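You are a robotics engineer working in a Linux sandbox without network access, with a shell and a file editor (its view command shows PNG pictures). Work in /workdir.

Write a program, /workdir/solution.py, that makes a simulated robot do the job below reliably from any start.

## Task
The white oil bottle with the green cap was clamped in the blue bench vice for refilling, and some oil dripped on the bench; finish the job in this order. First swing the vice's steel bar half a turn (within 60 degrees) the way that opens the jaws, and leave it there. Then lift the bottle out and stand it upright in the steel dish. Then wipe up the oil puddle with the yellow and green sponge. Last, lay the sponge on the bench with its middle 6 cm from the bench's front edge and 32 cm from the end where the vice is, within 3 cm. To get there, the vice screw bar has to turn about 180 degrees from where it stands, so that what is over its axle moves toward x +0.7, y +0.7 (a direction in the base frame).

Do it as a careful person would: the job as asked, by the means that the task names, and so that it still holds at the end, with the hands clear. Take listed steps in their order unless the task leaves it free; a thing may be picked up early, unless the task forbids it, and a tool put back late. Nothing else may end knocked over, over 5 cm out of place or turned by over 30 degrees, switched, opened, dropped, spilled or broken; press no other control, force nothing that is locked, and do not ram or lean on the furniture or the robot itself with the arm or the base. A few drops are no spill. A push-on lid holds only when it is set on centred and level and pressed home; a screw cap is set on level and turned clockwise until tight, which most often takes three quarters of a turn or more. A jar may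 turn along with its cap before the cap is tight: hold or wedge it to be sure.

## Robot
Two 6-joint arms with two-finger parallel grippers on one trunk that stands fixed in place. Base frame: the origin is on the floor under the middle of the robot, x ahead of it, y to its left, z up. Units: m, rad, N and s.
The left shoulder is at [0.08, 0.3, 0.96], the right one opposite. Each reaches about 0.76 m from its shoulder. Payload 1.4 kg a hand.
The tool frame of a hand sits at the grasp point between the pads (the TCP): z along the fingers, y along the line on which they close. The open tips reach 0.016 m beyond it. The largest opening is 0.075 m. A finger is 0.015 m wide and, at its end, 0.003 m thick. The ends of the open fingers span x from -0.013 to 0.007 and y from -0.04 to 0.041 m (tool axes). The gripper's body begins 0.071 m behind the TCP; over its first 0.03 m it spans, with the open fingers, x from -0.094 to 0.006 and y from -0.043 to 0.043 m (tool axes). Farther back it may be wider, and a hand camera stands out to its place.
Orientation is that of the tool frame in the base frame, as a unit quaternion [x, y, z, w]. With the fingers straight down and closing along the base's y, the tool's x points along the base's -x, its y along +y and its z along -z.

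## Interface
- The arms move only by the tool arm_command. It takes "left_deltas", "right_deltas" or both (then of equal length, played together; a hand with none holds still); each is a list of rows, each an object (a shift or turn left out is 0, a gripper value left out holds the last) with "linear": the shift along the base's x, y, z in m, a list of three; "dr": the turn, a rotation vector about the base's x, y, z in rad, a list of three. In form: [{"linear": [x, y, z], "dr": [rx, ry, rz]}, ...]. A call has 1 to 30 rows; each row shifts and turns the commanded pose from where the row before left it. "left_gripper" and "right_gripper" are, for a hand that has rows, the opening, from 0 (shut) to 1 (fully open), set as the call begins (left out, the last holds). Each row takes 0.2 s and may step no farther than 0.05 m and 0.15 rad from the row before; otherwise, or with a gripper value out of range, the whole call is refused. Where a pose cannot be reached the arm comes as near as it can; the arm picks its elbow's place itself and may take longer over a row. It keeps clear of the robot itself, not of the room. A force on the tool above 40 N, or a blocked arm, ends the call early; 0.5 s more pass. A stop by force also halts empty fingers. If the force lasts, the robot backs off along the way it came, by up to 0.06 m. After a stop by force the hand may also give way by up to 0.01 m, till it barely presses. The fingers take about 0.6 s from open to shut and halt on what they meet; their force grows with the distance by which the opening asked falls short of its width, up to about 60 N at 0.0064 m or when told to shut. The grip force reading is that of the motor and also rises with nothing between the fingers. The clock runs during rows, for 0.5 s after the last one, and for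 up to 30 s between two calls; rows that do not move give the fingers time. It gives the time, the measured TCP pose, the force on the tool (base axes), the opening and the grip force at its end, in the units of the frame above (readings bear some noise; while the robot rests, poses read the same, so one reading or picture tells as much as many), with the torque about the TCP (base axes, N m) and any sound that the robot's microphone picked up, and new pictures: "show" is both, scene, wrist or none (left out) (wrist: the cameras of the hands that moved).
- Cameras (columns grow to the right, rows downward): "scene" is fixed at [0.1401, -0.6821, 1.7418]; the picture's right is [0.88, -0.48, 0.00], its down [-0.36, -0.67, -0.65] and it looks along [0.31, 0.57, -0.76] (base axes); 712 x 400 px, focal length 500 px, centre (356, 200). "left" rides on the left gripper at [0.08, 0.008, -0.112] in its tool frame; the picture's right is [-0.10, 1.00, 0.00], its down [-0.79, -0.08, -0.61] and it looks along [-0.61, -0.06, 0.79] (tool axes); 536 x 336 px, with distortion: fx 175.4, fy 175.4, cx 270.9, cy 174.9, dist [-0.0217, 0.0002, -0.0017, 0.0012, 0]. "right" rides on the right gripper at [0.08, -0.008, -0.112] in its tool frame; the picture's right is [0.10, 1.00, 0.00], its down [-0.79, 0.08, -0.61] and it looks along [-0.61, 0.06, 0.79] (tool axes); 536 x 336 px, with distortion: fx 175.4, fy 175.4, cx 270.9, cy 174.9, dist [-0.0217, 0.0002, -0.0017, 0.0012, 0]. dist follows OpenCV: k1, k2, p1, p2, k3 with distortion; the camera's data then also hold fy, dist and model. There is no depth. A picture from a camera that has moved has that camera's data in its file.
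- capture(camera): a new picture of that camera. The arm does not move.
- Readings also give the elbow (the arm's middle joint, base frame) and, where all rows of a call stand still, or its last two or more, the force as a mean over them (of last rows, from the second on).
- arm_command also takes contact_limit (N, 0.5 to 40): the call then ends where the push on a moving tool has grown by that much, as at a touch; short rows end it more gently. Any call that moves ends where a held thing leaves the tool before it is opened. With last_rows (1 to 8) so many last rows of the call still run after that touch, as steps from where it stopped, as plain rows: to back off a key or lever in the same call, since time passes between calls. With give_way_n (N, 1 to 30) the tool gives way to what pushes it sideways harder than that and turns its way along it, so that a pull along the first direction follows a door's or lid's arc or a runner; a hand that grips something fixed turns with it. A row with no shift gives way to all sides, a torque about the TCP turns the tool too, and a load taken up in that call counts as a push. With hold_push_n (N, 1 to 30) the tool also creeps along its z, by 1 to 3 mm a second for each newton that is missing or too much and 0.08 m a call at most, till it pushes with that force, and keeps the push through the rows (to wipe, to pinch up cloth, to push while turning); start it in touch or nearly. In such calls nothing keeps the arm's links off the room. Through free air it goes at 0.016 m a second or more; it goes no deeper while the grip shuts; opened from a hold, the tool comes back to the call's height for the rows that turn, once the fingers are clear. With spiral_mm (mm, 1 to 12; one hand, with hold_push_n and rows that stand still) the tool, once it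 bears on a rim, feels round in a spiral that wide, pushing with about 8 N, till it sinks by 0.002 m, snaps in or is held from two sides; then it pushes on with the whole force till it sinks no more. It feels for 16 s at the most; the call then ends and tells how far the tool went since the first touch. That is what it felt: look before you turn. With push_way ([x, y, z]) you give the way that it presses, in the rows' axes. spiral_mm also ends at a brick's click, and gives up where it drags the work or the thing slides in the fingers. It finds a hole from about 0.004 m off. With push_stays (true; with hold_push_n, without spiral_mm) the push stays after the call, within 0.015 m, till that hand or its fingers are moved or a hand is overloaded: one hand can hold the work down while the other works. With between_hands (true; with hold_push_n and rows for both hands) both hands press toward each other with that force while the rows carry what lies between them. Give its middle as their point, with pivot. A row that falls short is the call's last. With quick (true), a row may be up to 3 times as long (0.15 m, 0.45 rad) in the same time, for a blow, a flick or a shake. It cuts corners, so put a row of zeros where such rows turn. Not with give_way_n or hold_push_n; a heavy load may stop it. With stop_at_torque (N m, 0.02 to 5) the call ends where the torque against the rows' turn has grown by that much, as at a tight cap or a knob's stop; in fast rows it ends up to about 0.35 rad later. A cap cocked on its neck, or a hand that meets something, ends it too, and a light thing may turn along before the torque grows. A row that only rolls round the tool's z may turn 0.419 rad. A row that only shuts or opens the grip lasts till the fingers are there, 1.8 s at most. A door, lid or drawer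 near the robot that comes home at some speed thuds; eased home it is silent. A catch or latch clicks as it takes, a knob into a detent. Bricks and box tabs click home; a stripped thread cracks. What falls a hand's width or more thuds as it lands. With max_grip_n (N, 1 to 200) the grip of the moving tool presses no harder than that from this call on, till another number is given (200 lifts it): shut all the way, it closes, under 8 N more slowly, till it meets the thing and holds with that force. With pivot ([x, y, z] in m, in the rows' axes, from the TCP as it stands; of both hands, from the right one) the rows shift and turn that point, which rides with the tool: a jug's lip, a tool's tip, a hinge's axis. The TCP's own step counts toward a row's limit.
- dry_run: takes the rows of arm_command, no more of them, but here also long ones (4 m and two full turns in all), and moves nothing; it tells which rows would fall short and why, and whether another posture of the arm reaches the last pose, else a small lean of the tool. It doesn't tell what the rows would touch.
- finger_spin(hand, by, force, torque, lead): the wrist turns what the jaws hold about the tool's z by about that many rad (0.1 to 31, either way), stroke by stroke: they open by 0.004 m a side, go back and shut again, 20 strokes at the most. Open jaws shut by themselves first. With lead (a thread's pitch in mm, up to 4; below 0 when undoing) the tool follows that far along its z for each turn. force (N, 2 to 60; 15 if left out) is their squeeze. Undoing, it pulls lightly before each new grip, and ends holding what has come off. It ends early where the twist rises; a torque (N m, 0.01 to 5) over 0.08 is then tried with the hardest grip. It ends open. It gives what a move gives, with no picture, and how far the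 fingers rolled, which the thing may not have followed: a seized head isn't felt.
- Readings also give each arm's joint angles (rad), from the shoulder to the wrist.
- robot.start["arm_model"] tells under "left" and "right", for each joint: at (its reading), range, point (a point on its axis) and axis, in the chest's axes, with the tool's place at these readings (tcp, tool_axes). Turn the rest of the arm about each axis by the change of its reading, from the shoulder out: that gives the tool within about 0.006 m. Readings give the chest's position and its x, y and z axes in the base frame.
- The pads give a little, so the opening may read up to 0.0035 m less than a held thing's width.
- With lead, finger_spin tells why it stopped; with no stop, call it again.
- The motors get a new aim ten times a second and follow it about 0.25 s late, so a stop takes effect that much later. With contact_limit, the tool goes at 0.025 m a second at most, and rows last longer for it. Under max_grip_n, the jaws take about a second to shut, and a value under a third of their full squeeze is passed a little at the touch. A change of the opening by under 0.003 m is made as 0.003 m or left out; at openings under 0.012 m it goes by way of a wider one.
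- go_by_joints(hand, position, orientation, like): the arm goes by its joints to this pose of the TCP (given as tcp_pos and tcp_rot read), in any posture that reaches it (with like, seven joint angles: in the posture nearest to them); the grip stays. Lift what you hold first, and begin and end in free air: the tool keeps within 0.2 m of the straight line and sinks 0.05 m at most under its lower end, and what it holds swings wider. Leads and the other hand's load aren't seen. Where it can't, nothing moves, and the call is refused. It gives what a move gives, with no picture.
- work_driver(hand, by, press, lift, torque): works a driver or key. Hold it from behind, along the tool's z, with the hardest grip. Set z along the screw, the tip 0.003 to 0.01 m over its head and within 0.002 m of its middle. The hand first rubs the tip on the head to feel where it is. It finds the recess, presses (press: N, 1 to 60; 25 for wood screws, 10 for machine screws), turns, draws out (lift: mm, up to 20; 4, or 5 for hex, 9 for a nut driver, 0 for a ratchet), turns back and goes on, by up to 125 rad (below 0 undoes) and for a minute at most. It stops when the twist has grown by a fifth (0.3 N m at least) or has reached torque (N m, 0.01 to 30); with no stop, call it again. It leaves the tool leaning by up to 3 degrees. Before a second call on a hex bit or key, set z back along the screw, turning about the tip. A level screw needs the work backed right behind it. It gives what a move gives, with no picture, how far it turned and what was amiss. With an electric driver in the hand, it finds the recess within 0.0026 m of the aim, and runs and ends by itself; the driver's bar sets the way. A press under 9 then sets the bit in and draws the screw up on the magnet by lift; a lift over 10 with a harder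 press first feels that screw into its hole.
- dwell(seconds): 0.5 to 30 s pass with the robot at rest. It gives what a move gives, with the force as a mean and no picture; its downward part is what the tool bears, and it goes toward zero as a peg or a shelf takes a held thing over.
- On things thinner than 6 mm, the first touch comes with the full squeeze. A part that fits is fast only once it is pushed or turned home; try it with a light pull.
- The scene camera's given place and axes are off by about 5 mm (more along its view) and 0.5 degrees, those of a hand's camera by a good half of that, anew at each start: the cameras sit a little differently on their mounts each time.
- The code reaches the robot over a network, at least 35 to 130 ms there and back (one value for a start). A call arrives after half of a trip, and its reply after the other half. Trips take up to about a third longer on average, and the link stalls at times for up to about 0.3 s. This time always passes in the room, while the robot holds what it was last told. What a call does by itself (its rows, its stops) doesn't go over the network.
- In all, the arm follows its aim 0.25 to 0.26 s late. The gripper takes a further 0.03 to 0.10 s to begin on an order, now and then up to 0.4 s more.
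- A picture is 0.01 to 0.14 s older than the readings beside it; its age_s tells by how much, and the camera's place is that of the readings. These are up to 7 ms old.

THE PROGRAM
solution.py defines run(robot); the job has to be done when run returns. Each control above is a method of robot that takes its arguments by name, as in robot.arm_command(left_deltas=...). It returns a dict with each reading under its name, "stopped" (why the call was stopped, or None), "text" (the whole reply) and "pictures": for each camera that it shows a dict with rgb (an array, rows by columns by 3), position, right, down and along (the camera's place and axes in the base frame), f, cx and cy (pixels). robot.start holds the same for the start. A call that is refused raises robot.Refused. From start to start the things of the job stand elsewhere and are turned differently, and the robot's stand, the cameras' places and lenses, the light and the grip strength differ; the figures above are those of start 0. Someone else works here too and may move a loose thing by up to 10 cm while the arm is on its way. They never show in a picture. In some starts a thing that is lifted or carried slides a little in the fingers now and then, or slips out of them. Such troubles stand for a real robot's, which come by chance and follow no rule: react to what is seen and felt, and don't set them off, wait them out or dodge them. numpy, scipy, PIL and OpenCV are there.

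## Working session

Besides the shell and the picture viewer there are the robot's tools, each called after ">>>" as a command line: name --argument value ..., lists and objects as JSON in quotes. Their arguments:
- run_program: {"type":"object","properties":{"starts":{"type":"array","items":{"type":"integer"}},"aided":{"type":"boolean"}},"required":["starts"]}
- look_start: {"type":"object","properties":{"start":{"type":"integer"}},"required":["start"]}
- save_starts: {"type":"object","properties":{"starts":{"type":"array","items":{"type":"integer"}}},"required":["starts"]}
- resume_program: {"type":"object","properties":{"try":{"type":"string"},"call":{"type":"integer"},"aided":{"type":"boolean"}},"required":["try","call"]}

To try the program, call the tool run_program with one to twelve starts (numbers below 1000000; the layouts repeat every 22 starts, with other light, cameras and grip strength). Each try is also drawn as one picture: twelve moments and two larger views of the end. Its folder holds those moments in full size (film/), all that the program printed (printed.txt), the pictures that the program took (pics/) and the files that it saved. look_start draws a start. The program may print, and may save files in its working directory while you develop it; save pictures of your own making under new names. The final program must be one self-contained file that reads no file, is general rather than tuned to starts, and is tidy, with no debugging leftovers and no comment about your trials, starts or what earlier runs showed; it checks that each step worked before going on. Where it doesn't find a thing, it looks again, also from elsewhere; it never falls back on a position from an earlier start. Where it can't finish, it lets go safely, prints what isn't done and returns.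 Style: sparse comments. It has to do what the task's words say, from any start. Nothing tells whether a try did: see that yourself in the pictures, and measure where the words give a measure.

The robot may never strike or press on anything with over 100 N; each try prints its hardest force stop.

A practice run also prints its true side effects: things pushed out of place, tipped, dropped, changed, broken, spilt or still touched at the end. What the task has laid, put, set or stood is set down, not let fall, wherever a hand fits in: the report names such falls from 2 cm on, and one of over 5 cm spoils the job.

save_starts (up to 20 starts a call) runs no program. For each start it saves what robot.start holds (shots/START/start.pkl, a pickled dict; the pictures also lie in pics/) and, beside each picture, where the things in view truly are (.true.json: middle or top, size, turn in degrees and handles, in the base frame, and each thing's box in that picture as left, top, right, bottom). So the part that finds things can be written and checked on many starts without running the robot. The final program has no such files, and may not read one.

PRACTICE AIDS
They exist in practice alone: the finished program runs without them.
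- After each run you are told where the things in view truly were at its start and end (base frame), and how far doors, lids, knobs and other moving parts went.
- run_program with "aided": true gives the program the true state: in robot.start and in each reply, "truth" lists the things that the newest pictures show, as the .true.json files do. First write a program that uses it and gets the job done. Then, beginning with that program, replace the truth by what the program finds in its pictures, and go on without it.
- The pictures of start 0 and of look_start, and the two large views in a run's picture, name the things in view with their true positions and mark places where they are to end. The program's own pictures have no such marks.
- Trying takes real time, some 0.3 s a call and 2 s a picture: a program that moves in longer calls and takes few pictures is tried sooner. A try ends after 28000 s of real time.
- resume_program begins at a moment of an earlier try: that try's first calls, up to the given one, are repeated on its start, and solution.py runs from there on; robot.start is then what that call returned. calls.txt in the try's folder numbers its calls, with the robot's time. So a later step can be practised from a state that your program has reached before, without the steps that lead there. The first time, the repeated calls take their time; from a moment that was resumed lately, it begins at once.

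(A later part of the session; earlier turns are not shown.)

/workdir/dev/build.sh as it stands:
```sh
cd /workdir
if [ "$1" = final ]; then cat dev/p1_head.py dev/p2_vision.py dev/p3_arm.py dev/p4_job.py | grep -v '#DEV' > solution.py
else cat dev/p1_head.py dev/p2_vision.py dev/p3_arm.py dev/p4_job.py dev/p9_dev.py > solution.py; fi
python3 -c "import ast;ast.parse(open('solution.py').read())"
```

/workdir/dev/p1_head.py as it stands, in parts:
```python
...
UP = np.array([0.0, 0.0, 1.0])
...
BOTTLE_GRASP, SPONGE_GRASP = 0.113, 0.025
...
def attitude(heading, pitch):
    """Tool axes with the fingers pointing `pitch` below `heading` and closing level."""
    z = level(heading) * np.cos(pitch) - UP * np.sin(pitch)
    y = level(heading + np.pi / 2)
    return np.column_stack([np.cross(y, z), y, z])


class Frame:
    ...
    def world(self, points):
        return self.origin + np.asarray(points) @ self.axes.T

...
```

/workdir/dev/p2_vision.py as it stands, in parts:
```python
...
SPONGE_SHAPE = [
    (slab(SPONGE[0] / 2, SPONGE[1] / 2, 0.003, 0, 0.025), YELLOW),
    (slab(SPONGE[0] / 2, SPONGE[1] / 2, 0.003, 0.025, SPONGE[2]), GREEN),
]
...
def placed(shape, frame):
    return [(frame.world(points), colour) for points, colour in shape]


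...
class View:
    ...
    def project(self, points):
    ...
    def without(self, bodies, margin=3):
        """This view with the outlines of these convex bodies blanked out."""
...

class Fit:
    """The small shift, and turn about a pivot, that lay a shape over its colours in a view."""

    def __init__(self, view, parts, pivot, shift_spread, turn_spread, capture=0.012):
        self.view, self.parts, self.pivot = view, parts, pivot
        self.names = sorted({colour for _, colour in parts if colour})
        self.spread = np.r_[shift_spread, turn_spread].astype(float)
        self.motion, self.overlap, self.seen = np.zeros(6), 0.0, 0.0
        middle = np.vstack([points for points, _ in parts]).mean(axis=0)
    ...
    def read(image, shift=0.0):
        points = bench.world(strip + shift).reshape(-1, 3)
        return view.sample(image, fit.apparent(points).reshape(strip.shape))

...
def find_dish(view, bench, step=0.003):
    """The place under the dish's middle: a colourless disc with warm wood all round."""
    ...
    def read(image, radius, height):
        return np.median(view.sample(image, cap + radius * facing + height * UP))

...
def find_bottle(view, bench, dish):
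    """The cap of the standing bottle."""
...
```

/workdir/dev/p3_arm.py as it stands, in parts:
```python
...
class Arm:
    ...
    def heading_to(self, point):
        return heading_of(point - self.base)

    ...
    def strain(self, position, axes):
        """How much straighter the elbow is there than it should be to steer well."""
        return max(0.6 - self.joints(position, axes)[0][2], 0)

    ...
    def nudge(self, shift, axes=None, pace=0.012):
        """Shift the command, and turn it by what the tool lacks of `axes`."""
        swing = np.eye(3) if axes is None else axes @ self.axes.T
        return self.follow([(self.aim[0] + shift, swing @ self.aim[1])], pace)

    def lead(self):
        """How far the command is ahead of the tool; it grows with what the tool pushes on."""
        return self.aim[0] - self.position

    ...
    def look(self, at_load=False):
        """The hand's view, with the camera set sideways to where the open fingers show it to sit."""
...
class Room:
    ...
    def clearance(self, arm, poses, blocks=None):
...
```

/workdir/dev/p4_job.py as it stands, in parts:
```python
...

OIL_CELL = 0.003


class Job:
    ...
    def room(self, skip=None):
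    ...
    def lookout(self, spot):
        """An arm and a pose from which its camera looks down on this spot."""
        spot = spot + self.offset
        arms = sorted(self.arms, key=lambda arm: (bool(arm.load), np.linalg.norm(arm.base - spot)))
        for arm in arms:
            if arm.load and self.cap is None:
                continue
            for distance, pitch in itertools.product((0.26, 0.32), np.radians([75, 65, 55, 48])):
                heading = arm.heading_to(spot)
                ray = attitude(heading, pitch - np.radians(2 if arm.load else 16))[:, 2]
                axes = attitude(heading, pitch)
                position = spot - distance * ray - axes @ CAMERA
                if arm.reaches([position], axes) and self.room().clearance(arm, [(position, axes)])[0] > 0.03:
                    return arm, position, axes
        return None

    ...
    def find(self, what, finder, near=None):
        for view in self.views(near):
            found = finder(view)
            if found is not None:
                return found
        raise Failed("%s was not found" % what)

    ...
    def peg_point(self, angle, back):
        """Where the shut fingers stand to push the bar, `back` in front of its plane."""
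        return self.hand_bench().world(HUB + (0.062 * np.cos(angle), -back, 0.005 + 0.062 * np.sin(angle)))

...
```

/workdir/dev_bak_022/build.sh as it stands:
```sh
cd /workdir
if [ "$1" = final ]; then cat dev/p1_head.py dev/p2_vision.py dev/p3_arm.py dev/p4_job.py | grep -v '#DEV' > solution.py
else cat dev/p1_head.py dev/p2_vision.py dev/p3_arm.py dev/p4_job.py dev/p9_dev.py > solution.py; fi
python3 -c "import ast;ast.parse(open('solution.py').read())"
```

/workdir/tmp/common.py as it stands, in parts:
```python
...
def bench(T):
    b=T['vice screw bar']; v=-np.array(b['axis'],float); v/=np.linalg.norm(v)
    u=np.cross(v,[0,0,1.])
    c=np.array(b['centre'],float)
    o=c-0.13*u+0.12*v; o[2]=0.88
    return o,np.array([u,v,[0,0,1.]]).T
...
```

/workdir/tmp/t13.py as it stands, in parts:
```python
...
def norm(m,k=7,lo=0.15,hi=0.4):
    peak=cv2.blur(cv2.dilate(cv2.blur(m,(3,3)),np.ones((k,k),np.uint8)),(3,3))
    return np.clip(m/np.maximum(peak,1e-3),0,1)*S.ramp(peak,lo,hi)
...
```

```bash
cd /workdir && for d in runs/030_*; do echo == $d; grep -v '      \.' $d/log.txt | grep -E "STAGED|slide|lift \[|gripped|touch|bottle |SLIP|STOP|SOUND" | sed 's/  */ /g; s/\[ /[/g' | cut -c1-150; done; grep -h -B3 -A3 SLIPPED runs/013_start15/log.txt runs/014_start53/log.txt | cut -c1-200
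```

```text
== runs/030_start1036
[59 65] find_bottle [0.448 0.186 1.061] 0.847
[59 65] bottle [0.448 0.186 1.061] err [-4.6 -4.3 4.6] 0
[63 73] bottle plan right 14.000 20.861 strain 0 clear [0.025 0.039]
[65 75] bottle plan right 14.000 20.660 strain 0 clear [0.025 0.036]
[68 80] gripped 0.022 30.000 [2.6 1. -3. ]
[69 82] lift [2.5 -3.1 5.4] lead [-3.3 5.2 14. ] 1.312 0.022 30.700 [0.453 0.169 1.006] 3 pitch 15.923
[70 82] slide -0.261 true [7.3 0.5 -2.2]
[71 84] lift [2.4 1.5 43.4] lead [-5.7 3.7 16.7] 1.183 0.022 30.600 [0.453 0.174 1.043] 2 pitch 14.403
[72 84] slide -0.370 true [7.1 0.9 -1.2]
[72 84] STAGED slide
[89 104] find_bottle [0.447 0.185 1.061] 0.827
[89 104] bottle [0.447 0.185 1.061] err [7. -0.1 -5.6] 0
[94 110] bottle plan right 16.000 20.088 strain 0 clear [0.031 0.044]
[96 112] bottle plan right 16.000 20.103 strain 0 clear [0.032 0.044]
[101 119] gripped 0.022 31.400 [-1.5 1.2 -6.6]
[102 120] lift [-0.7 -1.6 8.5] lead [1.3 2.9 8.2] 1.271 0.022 31.200 [0.452 0.17 1.013] 2 pitch 17.870
[103 120] slide -3.295 true [7.3 -0.1 -6.1]
[104 122] lift [0.8 0.1 43.3] lead [0.5 2.7 11. ] 1.147 0.022 31.200 [0.453 0.173 1.048] 1 pitch 16.458
[105 122] slide -3.757 true [7.7 -0.6 -6.3]
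[106 124] lift [-0.2 -0.4 71.3] lead [0.7 3.1 8.7] 1.042 0.022 30.800 [0.453 0.173 1.075] 1 pitch 15.712
[107 124] slide -3.106 true [7.7 -1.1 -5.3]
[108 126] lift [-0.7 -1.4 91.2] lead [1.4 1.8 9.5] 0.958 0.022 30.700 [0.45 0.173 1.09 ] 2 pitch 14.774
[109 126] slide 2.969 true [10.2 -1.2 -0.4]
[114 134] slide 3.040 true [9.7 -2.2 -3.2]
[126 146] touch -0.002 [-0.004 -0.002 -0.015]
[132 154] find_bottle [0.669 -0.117 1.013] 0.810
[132 154] bottle [0.669 -0.117 1.013] err [8.8 -4.7 -4.6] 0
[158 182] gripped 0.036 8.900
[195 240] touch [1.53 0.517 1.141] [-0.005 -0.003 -0.016]
== runs/030_start11
[53 70] find_bottle [0.728 0.012 1.061] 0.903
[53 70] bottle [0.728 0.012 1.061] err [1.8 9.2 -10.4] 0
[57 77] bottle plan right -2.000 0.531 strain 0.241 clear [0.006 0.03 ]
[60 80] bottle plan right -2.000 0.587 strain 0.210 clear [0.008 0.032]
[65 87] gripped 0.022 30.700 [0.6 -0.2 -6.9]
[66 89] lift [-1.8 -2.6 1.1] lead [-2.1 -1.5 15.3] 0.709 0.022 30.400 [0.725 0.014 1.004] 2 pitch -2.975
[67 89] slide -7.645 true [8.3 5.1 14.1]
[68 91] lift [-6.5 -9.2 29.2] lead [-4.4 -1.1 31.4] 0.752 0.022 30.700 [0.722 0.01 1.032] 5 pitch -5.523
[69 91] slide -5.166 true [7.5 5.3 14.2]
[69 91] STAGED slide
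[86 113] find_bottle [0.728 0.012 1.061] 0.900
[86 113] bottle [0.728 0.012 1.061] err [8.6 3.9 13. ] 0
[91 119] bottle plan right -2.000 -0.128 strain 0.240 clear [0.007 0.031]
[93 121] bottle plan right -2.000 -0.231 strain 0.206 clear [0.008 0.03 ]
[100 130] gripped 0.022 31.300 [-0.4 -0. -6.7]
[101 131] lift [-3. -3.6 5.7] lead [-3.4 -1.4 30.7] 0.700 0.022 31.100 [0.724 0.014 1.009] 1 pitch -2.391
[102 131] slide -14.154 true [6.8 5.7 13.6]
[103 134] lift [-7.1 -8.6 41.7] lead [-5.1 -1.5 34.4] 0.750 0.022 31.000 [0.724 0.013 1.045] 6 pitch -7.610
[104 134] slide -4.846 true [6.3 4.3 14.6]
[105 136] lift [-13.8 -11.3 70.3] lead [-4.5 -3.3 31.6] 0.777 0.022 30.900 [0.72 0.014 1.074] 10 pitch -10.804
[106 136] slide -8.088 true [6.3 3.3 13.1]
[107 137] lift [-17.2 -15.5 92.2] lead [-4.8 -5.2 28.7] 0.794 0.022 30.900 [0.718 0.013 1.096] 13 pitch -13.982
[108 137] slide -11.042 true [5.7 1.8 15. ]
[113 146] slide -3.303 true [9.7 5.3 9.8]
[120 154] touch -0.006 [0.001 -0.001 -0.013]
[126 164] find_bottle [0.657 -0.336 1.013] 0.868
[126 164] bottle [0.657 -0.336 1.013] err [5.5 4.9 13.9] 0
[157 194] gripped 0.036 8.900
[187 244] touch [2.1 -0.5 8.2] [-0.001 0. -0.012]
== runs/030_start2
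[60 67] find_bottle [0.452 0.174 1.061] 0.937
[60 67] bottle [0.452 0.174 1.061] err [-9.1 -3. 3. ] 0
[64 74] bottle plan right 12.000 21.021 strain 0 clear [0.02 0.043]
[66 76] bottle plan right 14.000 20.826 strain 0 clear [0.023 0.042]
[71 83] gripped 0.022 31.200 [-0.6 0.6 -6.5]
[72 84] lift [0.5 -2.1 7.8] lead [-2.2 2.8 9. ] 1.272 0.022 31.100 [0.452 0.172 1.012] 2 pitch 15.713
[73 84] slide -3.361 true [8.7 4. -2. ]
[74 86] lift [0.7 -1.1 42.5] lead [-2.9 3.9 12.5] 1.147 0.022 30.700 [0.452 0.174 1.046] 1 pitch 14.810
[75 86] slide -2.813 true [9.9 2.9 -1.3]
[75 86] STAGED slide
[91 106] find_bottle [0.452 0.173 1.061] 0.930
[91 106] bottle [0.452 0.173 1.061] err [7.6 3.6 -1.8] 0
[96 112] bottle plan right 14.000 20.208 strain 0 clear [0.031 0.041]
[98 114] bottle plan right 14.000 20.180 strain 0 clear [0.032 0.042]
[104 122] gripped 0.023 31.000 [-1.3 -0.5 -10.7]
[105 123] lift [-1.3 -1.9 7.4] lead [0.8 2.8 14. ] 1.286 0.023 31.000 [0.452 0.172 1.015] 2 pitch 16.019
[106 123] slide -9.771 true [7.2 0.8 -6.7]
[107 125] lift [0.5 1.4 43.2] lead [0.3 1.4 16.7] 1.166 0.023 31.200 [0.454 0.177 1.051] 1 pitch 14.258
[108 125] slide -9.797 true [7.9 0.9 -7.9]
[109 127] lift [1.2 -1.3 76.7] lead [-0.9 2.7 9. ] 1.044 0.023 30.700 [0.455 0.176 1.085] 1 pitch 13.366
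[110 127] slide -9.561 true [9.6 0.1 -7.4]
[111 129] lift [-0.6 -1.6 93.3] lead [-0.3 4.2 7.7] 0.942 0.023 31.100 [0.453 0.174 1.102] 1 pitch 13.854
[112 129] slide -9.884 true [8.8 0.9 -7.8]
[117 137] slide -9.853 true [8.4 -0.1 -11.5]
[126 147] touch -0.009 [-0.001 -0. -0.014]
[132 156] find_bottle [0.679 -0.118 1.013] 0.863
[132 156] bottle [0.679 -0.118 1.013] err [10.1 2.2 -2.1] 0
[155 182] gripped 0.032 9.200
[189 239] touch [1. 0.8 4.5] [-0.005 0.001 -0.012]
[56 79] lift [ -8.5 -10.3   1.2] lead [-1.5 -2.  14.6] 0.930 0.022 [0.679 0.04  1.004]
[57 81] NEWKEYS {'stopped in row 6 (right hand)': 'the held thing left the tool; the commanded pose is now the measured one'}
[57 81] STOPPED stopped in row 6 (right hand): the held thing left the tool; the commanded pose is now the measured one
[57 81] SLIPPED [0.676 0.036 1.12 ] 0.000
[58 81]       . right [0.676 0.035 1.115] lead [-0.5  0.4  0.2] gap 0.0000 gf 34.500 F [3.7, 2.1, 2.1]
[59 83]       . right [0.676 0.036 1.113] lead [-0.4  0.3  1.6] gap 0.0750 gf 0.100 F [-1.3, -0.8, -0.2]
[60 85]       . right [0.626 0.008 1.124] lead [-2.3 -2.3  9.4] gap 0.0750 gf 0.100 F [7.4, 5.2, 2.3]
--
[56 83] lift [-1.3 -3.5 -1.1] lead [-2.7 -1.3 16. ] 0.958 0.022 [0.652 0.012 1.004]
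[57 86] NEWKEYS {'stopped in row 8 (right hand)': 'the held thing left the tool; the commanded pose is now the measured one'}
[57 86] STOPPED stopped in row 8 (right hand): the held thing left the tool; the commanded pose is now the measured one
[57 86] SLIPPED [0.642 0.008 1.121] 0.000
[58 87]       . right [0.643 0.008 1.114] lead [-1.2  0.4  1.4] gap 0.0000 gf 10.700 F [9.3, 4.9, 4.0]
[59 89]       . right [0.642 0.009 1.114] lead [-0.5 -0.7  2.2] gap 0.0749 gf 0.100 F [0.3, 0.0, -1.0]
[60 91]       . right [ 0.594 -0.019  1.143] lead [-3.   0.   3.3] gap 0.0749 gf 0.100 F [5.4, 3.5, 2.1]
--
[75 116] SOUND heard thud
[75 116] NEWKEYS {'stopped in row 5 (right hand)': 'the held thing left the tool; the commanded pose is now the measured one', 'heard': 'thud'}
[75 116] STOPPED stopped in row 5 (right hand): the held thing left the tool; the commanded pose is now the measured one
[75 116] SLIPPED [ 0.596 -0.044  1.168] 0.000
[76 117]       . right [ 0.595 -0.042  1.161] lead [ 0.1 -1.4  1.4] gap 0.0000 gf 40.600 F [3.7, 2.0, 2.9]
[77 119]       . right [ 0.596 -0.042  1.161] lead [ 0.  -1.4  1.6] gap 0.0745 gf 0.000 F [-0.8, -0.1, -1.4]
[78 121]       . right [ 0.549 -0.067  1.198] lead [-3.6 -2.6  1.6] gap 0.0745 gf 0.100 F [4.7, 2.6, 4.0]
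```

```bash
cd /workdir && python3 - <<'EOF'
import glob,re
out=[]
for f in sorted(glob.glob('runs/*/log.txt')):
    t=open(f).read()
    m=re.findall(r'\] touch ([-\d.]+) ',t)
    g=re.findall(r'\] gripped 0.02\d \S+ \[([^\]]*)\]',t)
    if m: out.append('%s:%s/%s'%(f.split('/')[1].replace('_start','_'),','.join('%d'%round(1000*float(x)) for x in m), g[-1].split()[-1] if g else ''))
print(' '.join(out))
EOF
grep -h "lift \[\|over dish\|SLIP\|SOUND\|gripped" runs/028_start1036/log.txt | sed 's/  */ /g' | cut -c1-170 | head -12;  grep -A14 "gripped" runs/028_start1036/log.txt | sed 's/  */ /g' | cut -c1-170 | head -18
```

```text
007_0:-25,2/ 008_0:-2,-6/ 008_19:4,-5/ 008_2:-3,-5/ 011_1:-4/ 011_19:2/ 011_3:0/ 013_11:-9/-5. 013_15:-3/2.3 013_20:-2/-0.363 013_21:-6/1.692 014_49:-5/-1.502 014_50:-1/0.792 014_51:-2/0.83 014_54:-4/-1.062 015_48:-8/-4.9 015_52:-6/-3.8 015_53:-5/-1.597 015_56:-2/-0.371 016_52:0/2.2 016_57:-4/-1.104 016_58:-7/-4.3 016_60:-2/-1.189 016_61:-1/0.455 016_62:-3/1.342 016_63:2/1.225 016_68:-3/0.522 017_3:-5/-3. 018_4:-8/-5.4 018_49:-4/-1.401 018_63:-1/-1.546 018_64:-4/-1.283 018_65:-14/-7.8 018_68:-3/1.075 020_41:3/1.705 020_46:-3/1.526 020_68:-4/0.555 021_0:-3/-0.291 021_1:-3/-0.054 021_2:-7/-2.4 021_3:0/1.942 021_5:-1/1.663 021_7:-5/-2.9 022_40:-4/-0.1 022_42:-4/-2.2 022_43:-6/-0.547 022_44:-3/-0.339 022_45:-10/-6.5 022_47:-2/0.55 022_55:-2/2.8 022_59:-2/4.3 022_66:-3/0.333 022_67:-10/-6.6 022_69:-2/-0.694 022_70:-5/-2.7 023_0:-3/-0.147 023_11:-5/-1.221 023_19:4/2.7 023_2:-3/0.8 023_3:-1/1.497 023_8:-2/-0.226 028_1014:-4/-0.139 028_1016:-2/0.296 028_1026:-3/0.147 028_1034:-7/-3.5 028_1059:-1/1.049 028_1068:-4/-1.154 028_1077:-4/2.7 029_1036:-5/-6.4 029_11:-5/-5.7 029_53:-5/-8. 030_1036:-2/-6.6 030_11:-6/-6.7 030_2:-9/-10.7
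[72 82] gripped 0.022 30.200 [-0.648 0.128 -1.521]
[73 83] lift [ 0.2 -1.4 9.9] lead [0.1 3.5 8.2] 1.276 0.022 [0.453 0.173 1.015] 1 pitch 15.840
[74 85] lift [ 1. 0.5 38.4] lead [-0.9 3. 15.8] 1.182 0.024 [0.455 0.176 1.034] 0 pitch 14.556
[75 86] lift [-0.1 -0.2 75.2] lead [-0.7 3.2 9.6] 1.045 0.023 [0.454 0.176 1.07 ] 1 pitch 13.508
[76 87] lift [-0.8 0.4 93. ] lead [0.1 2.7 8.6] 0.922 0.023 [0.453 0.177 1.088] 1 pitch 13.695
[78 90] SLIPPED [0.446 0.119 1.17 ] 0.000
[87 104] SOUND heard thud, thud, thud
[72 82] gripped 0.022 30.200 [-0.648 0.128 -1.521]
[73 83] . right [0.461 0.172 1.065] lead [0.1 3.5 8.2] gap 0.0224 gf 29.900 F [-4.4, -4.9, -2.6]
[73 83] lift [ 0.2 -1.4 9.9] lead [0.1 3.5 8.2] 1.276 0.022 [0.453 0.173 1.015] 1 pitch 15.840
[74 85] . right [0.461 0.174 1.094] lead [-0.9 3. 15.8] gap 0.0236 gf 0.800 F [-1.4, -1.9, -2.7]
[74 85] lift [ 1. 0.5 38.4] lead [-0.9 3. 15.8] 1.182 0.024 [0.455 0.176 1.034] 0 pitch 14.556
[75 86] . right [0.46 0.174 1.13 ] lead [-0.7 3.2 9.6] gap 0.0226 gf 32.100 F [-5.4, -5.6, -5.7]
[75 86] lift [-0.1 -0.2 75.2] lead [-0.7 3.2 9.6] 1.045 0.023 [0.454 0.176 1.07 ] 1 pitch 13.508
[76 87] . right [0.46 0.174 1.148] lead [0.1 2.7 8.6] gap 0.0226 gf 31.700 F [-5.6, -5.7, -4.6]
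[76 87] lift [-0.8 0.4 93. ] lead [0.1 2.7 8.6] 0.922 0.023 [0.453 0.177 1.088] 1 pitch 13.695
[77 87] route right 20 clear 0.028 
[78 90] NEWKEYS {'stopped in row 6 (right hand)': 'the held thing left the tool; the commanded pose is now the measured one'}
[78 90] STOPPED stopped in row 6 (right hand): the held thing left the tool; the commanded pose is now the measured one
[78 90] SLIPPED [0.446 0.119 1.17 ] 0.000
[79 90] . right [0.446 0.12 1.167] lead [-0.1 -0.7 -2.1] gap 0.0000 gf 19.700 F [1.4, 1.8, 2.9]
[80 92] . right [0.446 0.12 1.167] lead [-0.3 -0.4 -2. ] gap 0.0747 gf 0.000 F [2.0, 2.2, 1.8]
```

```bash
cd /workdir && for f in runs/030_start2/log.txt runs/022_start45/log.txt runs/018_start65/log.txt runs/022_start59/log.txt; do grep -B6 "gripped 0.02" $f | tail -7 | sed 's/  */ /g' | cut -c1-130; echo; done
```

```text
[99 115] . right [0.454 0.152 1.055] lead [ 0.6 4.5 -0.3] gap 0.0750 gf 0.100 F [-4.6, -2.9, -1.6]
[100 117] . right [0.463 0.178 1.054] lead [-0.6 3. -2.9] gap 0.0750 gf 0.100 F [1.0, 0.7, 0.8]
[101 117] . right [0.462 0.178 1.054] lead [-1.4 1.6 -4.7] gap 0.0750 gf 0.000 F [-0.6, -0.7, -0.4]
[102 118] . right [0.462 0.178 1.054] lead [-1.8 0.4 -6.3] gap 0.0750 gf 0.000 F [-0.6, -1.4, -0.1]
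[103 119] . right [0.462 0.177 1.052] lead [-1.9 -0.1 -6.3] gap 0.0750 gf 0.100 F [0.8, 1.0, 0.9]
[104 122] . right [0.46 0.176 1.047] lead [-0.5 0.9 -1.6] gap 0.0226 gf 31.000 F [-0.3, 1.0, 1.3]
[104 122] gripped 0.023 31.000 [ -1.3 -0.5 -10.7]

[61 81] bottle plan right 10.000 0.892 strain 0
[62 83] . right [ 0.673 -0.029 1.063] lead [ 5.3 0.1 -1.2] gap 0.0750 gf 0.100 F [-8.9, -2.7, -2.3]
[63 84] . right [ 0.701 -0.018 1.067] lead [ 2.7 -0.5 -5.9] gap 0.0750 gf 0.100 F [-13.1, -5.1, -3.3]
[64 85] . right [ 0.701 -0.019 1.066] lead [ 0.1 0.1 -9.6] gap 0.0750 gf 0.000 F [-4.2, -1.3, 0.6]
[65 86] . right [ 0.699 -0.018 1.062] lead [-0.3 -0.1 -9.3] gap 0.0750 gf 0.000 F [1.0, 0.0, 1.6]
[66 89] . right [ 0.698 -0.018 1.056] lead [ 0.4 -0. -3.1] gap 0.0221 gf 31.100 F [-1.3, -0.5, 0.5]
[66 89] gripped 0.022 31.100 [-0.3 0.2 -6.5]

[97 154] . right [ 0.467 -0.355 0.932] lead [-0.4 0.8 -4.4] gap 0.0751 gf 0.100 F [-4.6, 0.6, -0.4]
[98 154] . right [ 0.469 -0.352 0.925] lead [ 1.4 -0.5 -2.3] gap 0.0751 gf 0.200 F [-2.3, -0.4, 0.0]
[99 155] . right [ 0.471 -0.352 0.919] lead [ 4.8 -1.1 0.5] gap 0.0751 gf 0.000 F [-3.9, -0.6, -0.2]
[100 156] . right [ 0.479 -0.351 0.916] lead [ 3.5 -1.3 -0.3] gap 0.0751 gf 0.100 F [-7.2, 0.0, -1.5]
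[100 156] at sponge [-1.448 -0.099 0.285] [ 0.472 -0.351 0.896]
[101 161] . right [ 0.485 -0.352 0.921] lead [-1.9 -0.5 -5. ] gap 0.0279 gf 9.900 F [0.5, -1.0, 2.1]
[101 161] gripped 0.028 9.900

[66 79] . right [0.692 0.053 1.068] lead [ 0.1 -0.4 -1.6] gap 0.0747 gf 0.000 F [3.4, 2.4, 1.6]
[67 80] . right [0.691 0.054 1.068] lead [ 0. -1. 6.1] gap 0.0747 gf 0.000 F [11.2, 5.9, 2.0]
[68 81] . right [0.692 0.052 1.069] lead [-1.2 0.4 12.9] gap 0.0747 gf 0.100 F [8.9, 5.7, 0.0]
[69 82] . right [0.691 0.053 1.072] lead [-1.2 0.2 17.3] gap 0.0747 gf 0.200 F [-8.9, -4.9, -4.5]
[70 83] . right [0.692 0.053 1.08 ] lead [-2.1 0.4 13.4] gap 0.0747 gf 0.100 F [12.1, 6.8, 1.1]
[71 86] . right [0.691 0.054 1.08 ] lead [-0.9 -1. 13. ] gap 0.0218 gf 33.400 F [0.6, -0.6, -0.4]
[71 86] gripped 0.022 33.400 [-0.3 1.2 4.3]
```

```bash
cd /workdir && sh dev/build.sh final && wc solution.py && grep -n -i "note(\|trace\|truth\|spy\|dev\|open(\|pickle\|print" solution.py; python3 -m pyflakes solution.py 2>&1 | head; python3 - <<'EOF'
import ast,re,collections
src=open('solution.py').read()
t=ast.parse(src)
names=set()
for n in ast.walk(t):
    if isinstance(n,(ast.FunctionDef,ast.ClassDef)): names.add(n.name)
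    if isinstance(n,ast.Name) and isinstance(n.ctx,ast.Store): names.add(n.id)
    if isinstance(n,ast.Attribute) and isinstance(n.ctx,ast.Store): names.add(n.attr)
    if isinstance(n,ast.arg): names.add(n.arg)
for n in sorted(names):
    if len(re.findall(r'\b%s\b'%n,src))<2: print('once',n)
# locals stored but never read
for f in ast.walk(t):
    if isinstance(f,ast.FunctionDef):
        st={n.id for n in ast.walk(f) if isinstance(n,ast.Name) and isinstance(n.ctx,ast.Store)}|{a.arg for a in f.args.args}
        ld={n.id for n in ast.walk(f) if isinstance(n,ast.Name) and isinstance(n.ctx,ast.Load)}
        if st-ld-{'_','self'}: print(f.name,st-ld)
print('long', [(i+1,len(l)) for i,l in enumerate(src.split('\n')) if len(l)>112])
print([l.strip() for l in src.split('\n') if '#' in l and '---' not in l])
EOF
```

```text
 1410  7836 68239 solution.py
1405:            print("Stopped: %s. Not done: %s." % (failure, ", ".join(name for name, _ in steps[index:])))
1410:        print("The hands could not be drawn back.")
python3.13: No module named pyflakes
once run
long [(296, 113), (489, 115), (495, 113), (900, 114), (1097, 117), (1147, 113), (1198, 117), (1217, 120)]
["# The bench frame starts on the bench top under the middle of the vice's fixed jaw.", "# Its x runs along the front edge away from the vice's end, its y into the bench.", '# A shape is a list of convex parts, each with its colour.', 'back += 0.004  # the tips rub on the jaw behind the bar', 'back -= 0.004  # the tips passed in front of the bar']
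```

```bash
cd /workdir && python3 - <<'EOF'
src=open('solution.py').read().split('\n')
for i,l in enumerate(src):
    if len(l)>108: print(i+1,len(l),l)
EOF
```

```text
296 113         slopes = (self.view.project(middle + 0.01 * np.diag(self.spread[:3])) - self.view.project(middle)) / 0.01
489 115     clear, light, warmth = (read(image, 0.018, -0.028) for image in (view.clear, view.light, view.red - view.blue))
495 113     """How high the bottle's foot is when it stands there: in the vice, on a jaw, in the dish or on the bench."""
888 110                 if arm.reaches([position], axes) and self.room().clearance(arm, [(position, axes)])[0] > 0.03:
900 114         spots = [self.bench.world((x, y, 0.06)) for x, y in ((0.2, 0.1), (0.4, 0.15), (0.05, 0.05), (0.55, 0.15))]
919 110         self.dish = self.find("the dish", lambda view: find_dish(view.without(bottle), self.bench), self.dish)
922 112         self.cap = self.find("the standing bottle", lambda view: find_bottle(view, self.bench, self.dish), near)
1007 111         """Push the end of the bar that is at angle `start` round to `stop`; gives how far it seemed to get."""
1017 111             if not arm.nudge(self.peg_point(min(angle + stride, last), back) - arm.position, axes, pace=0.007):
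1059 112                 clearance = room.clearance(arm, [(grasp - back * axes[:, 2], axes) for back in (0, 0.04, 0.08)])
1062 109                         + 12 * abs(heading - arm.heading_to(grasp)) + 80 * max(0.09 - pitch, 0) - 17 * pitch)
1097 117             poses = [(grasp + (rise - BOTTLE_GRASP) * UP + BOTTLE_GRASP * lean[:, 2], lean @ axes) for lean in leans]
1099 109             if not arm.nudge(target - arm.position, leaned, pace=0.007) or np.linalg.norm(arm.lead()) > 0.04:
1147 113                 options.append((min(room.clearance(arm, [(position, axes)])[0], 0.02) - 1e-4 * abs(swing), axes))
1198 117             poses = [(place + 0.07 * UP, attitude(arm.heading_to(place), np.radians(pitch))) for place in far_places]
1217 120         fit = Fit(arm.look(), placed(SPONGE_SHAPE, sponge), arm.position, (0.02, 0.02, 0.015), (0.05, 0.05, 0.1), 0.025)
1272 109         shifts = np.array([(x, y, 0) for x, y in itertools.product(np.arange(-0.1, 0.101, 0.002), repeat=2)])
```

```bash
cd /workdir && cp -r dev dev_bak_030 && python3 - <<'EOF'
def sub(path, pairs):
    s=open(path).read()
    for a,b in pairs:
        assert s.count(a)==1,(path,a,s.count(a))
        s=s.replace(a,b)
    open(path,'w').write(s)
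sub('dev/p2_vision.py' if 'class Fit' in open('dev/p2_vision.py').read() else 'dev/p1_head.py',[
("""        slopes = (self.view.project(middle + 0.01 * np.diag(self.spread[:3])) - self.view.project(middle)) / 0.01
""","""        moved = middle + 0.01 * np.diag(self.spread[:3])
        slopes = (self.view.project(moved) - self.view.project(middle)) / 0.01
"""),
("""    clear, light, warmth = (read(image, 0.018, -0.028) for image in (view.clear, view.light, view.red - view.blue))
""","""    clear, light, warmth = (read(image, 0.018, -0.028)
                            for image in (view.clear, view.light, view.red - view.blue))
"""),
('''"""How high the bottle's foot is when it stands there: in the vice, on a jaw, in the dish or on the bench."""''',
 '''"""How high the bottle would stand there: in the vice, on a jaw, in the dish or on the bench."""'''),
])
sub('dev/p4_job.py',[
("""        spot = spot + self.offset
        arms = sorted(""","""        spot, room = spot + self.offset, self.room()
        arms = sorted("""),
("self.room().clearance(arm, [(position, axes)])[0] > 0.03","room.clearance(arm, [(position, axes)])[0] > 0.03"),
("""        spots = [self.bench.world((x, y, 0.06)) for x, y in ((0.2, 0.1), (0.4, 0.15), (0.05, 0.05), (0.55, 0.15))]
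""","""        spots = [self.bench.world((x, y, 0.06)) for x, y in LOOK_SPOTS]
"""),
("OIL_CELL = 0.003\n","OIL_CELL = 0.003\nLOOK_SPOTS = (0.2, 0.1), (0.4, 0.15), (0.05, 0.05), (0.55, 0.15)\n"),
("""        self.dish = self.find("the dish", lambda view: find_dish(view.without(bottle), self.bench), self.dish)
""","""        self.dish = self.find(
            "the dish", lambda view: find_dish(view.without(bottle), self.bench), self.dish)
"""),
("""        self.cap = self.find("the standing bottle", lambda view: find_bottle(view, self.bench, self.dish), near)
""","""        self.cap = self.find(
            "the standing bottle", lambda view: find_bottle(view, self.bench, self.dish), near)
"""),
('''"""Push the end of the bar that is at angle `start` round to `stop`; gives how far it seemed to get."""''',
 '''"""Push the bar's end from angle `start` round to `stop`; gives how far it seemed to get."""'''),
("""            if not arm.nudge(self.peg_point(min(angle + stride, last), back) - arm.position, axes, pace=0.007):
""","""            target = self.peg_point(min(angle + stride, last), back)
            if not arm.nudge(target - arm.position, axes, pace=0.007):
"""),
("""                clearance = room.clearance(arm, [(grasp - back * axes[:, 2], axes) for back in (0, 0.04, 0.08)])
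                cost = (70 * arm.strain(grasp + 0.015 * UP, axes) + 20 * arm.strain(grasp + 0.1 * UP, axes)
                        + 2000 * max(0.015 - clearance.min(), 0)
                        + 12 * abs(heading - arm.heading_to(grasp)) + 80 * max(0.09 - pitch, 0) - 17 * pitch)
""","""                way_in = [(grasp - back * axes[:, 2], axes) for back in (0, 0.04, 0.08)]
                cost = (70 * arm.strain(grasp + 0.015 * UP, axes) + 20 * arm.strain(grasp + 0.1 * UP, axes)
                        + 2000 * max(0.015 - room.clearance(arm, way_in).min(), 0)
                        + 12 * abs(heading - arm.heading_to(grasp))
                        + 80 * max(0.09 - pitch, 0) - 17 * pitch)
"""),
("""            poses = [(grasp + (rise - BOTTLE_GRASP) * UP + BOTTLE_GRASP * lean[:, 2], lean @ axes) for lean in leans]
""","""            foot = grasp + (rise - BOTTLE_GRASP) * UP
            poses = [(foot + BOTTLE_GRASP * lean[:, 2], lean @ axes) for lean in leans]
"""),
("""            if not arm.nudge(target - arm.position, leaned, pace=0.007) or np.linalg.norm(arm.lead()) > 0.04:
""","""            moved = arm.nudge(target - arm.position, leaned, pace=0.007)
            if not moved or np.linalg.norm(arm.lead()) > 0.04:
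"""),
("""                options.append((min(room.clearance(arm, [(position, axes)])[0], 0.02) - 1e-4 * abs(swing), axes))
""","""                clearance = room.clearance(arm, [(position, axes)])[0]
                options.append((min(clearance, 0.02) - 1e-4 * abs(swing), axes))
"""),
("""            poses = [(place + 0.07 * UP, attitude(arm.heading_to(place), np.radians(pitch))) for place in far_places]
""","""            poses = [(place + 0.07 * UP, attitude(arm.heading_to(place), np.radians(pitch)))
                     for place in far_places]
"""),
("""        fit = Fit(arm.look(), placed(SPONGE_SHAPE, sponge), arm.position, (0.02, 0.02, 0.015), (0.05, 0.05, 0.1), 0.025)
""","""        fit = Fit(arm.look(), placed(SPONGE_SHAPE, sponge), arm.position,
                  (0.02, 0.02, 0.015), (0.05, 0.05, 0.1), capture=0.025)
"""),
("""        shifts = np.array([(x, y, 0) for x, y in itertools.product(np.arange(-0.1, 0.101, 0.002), repeat=2)])
""","""        steps = np.arange(-0.1, 0.101, 0.002)
        shifts = np.array([(x, y, 0) for x in steps for y in steps])
"""),
])
EOF
sh dev/build.sh && awk 'length>108 && !/#DEV/' dev/p[1-4]*.py
```

```text
(no output)
```

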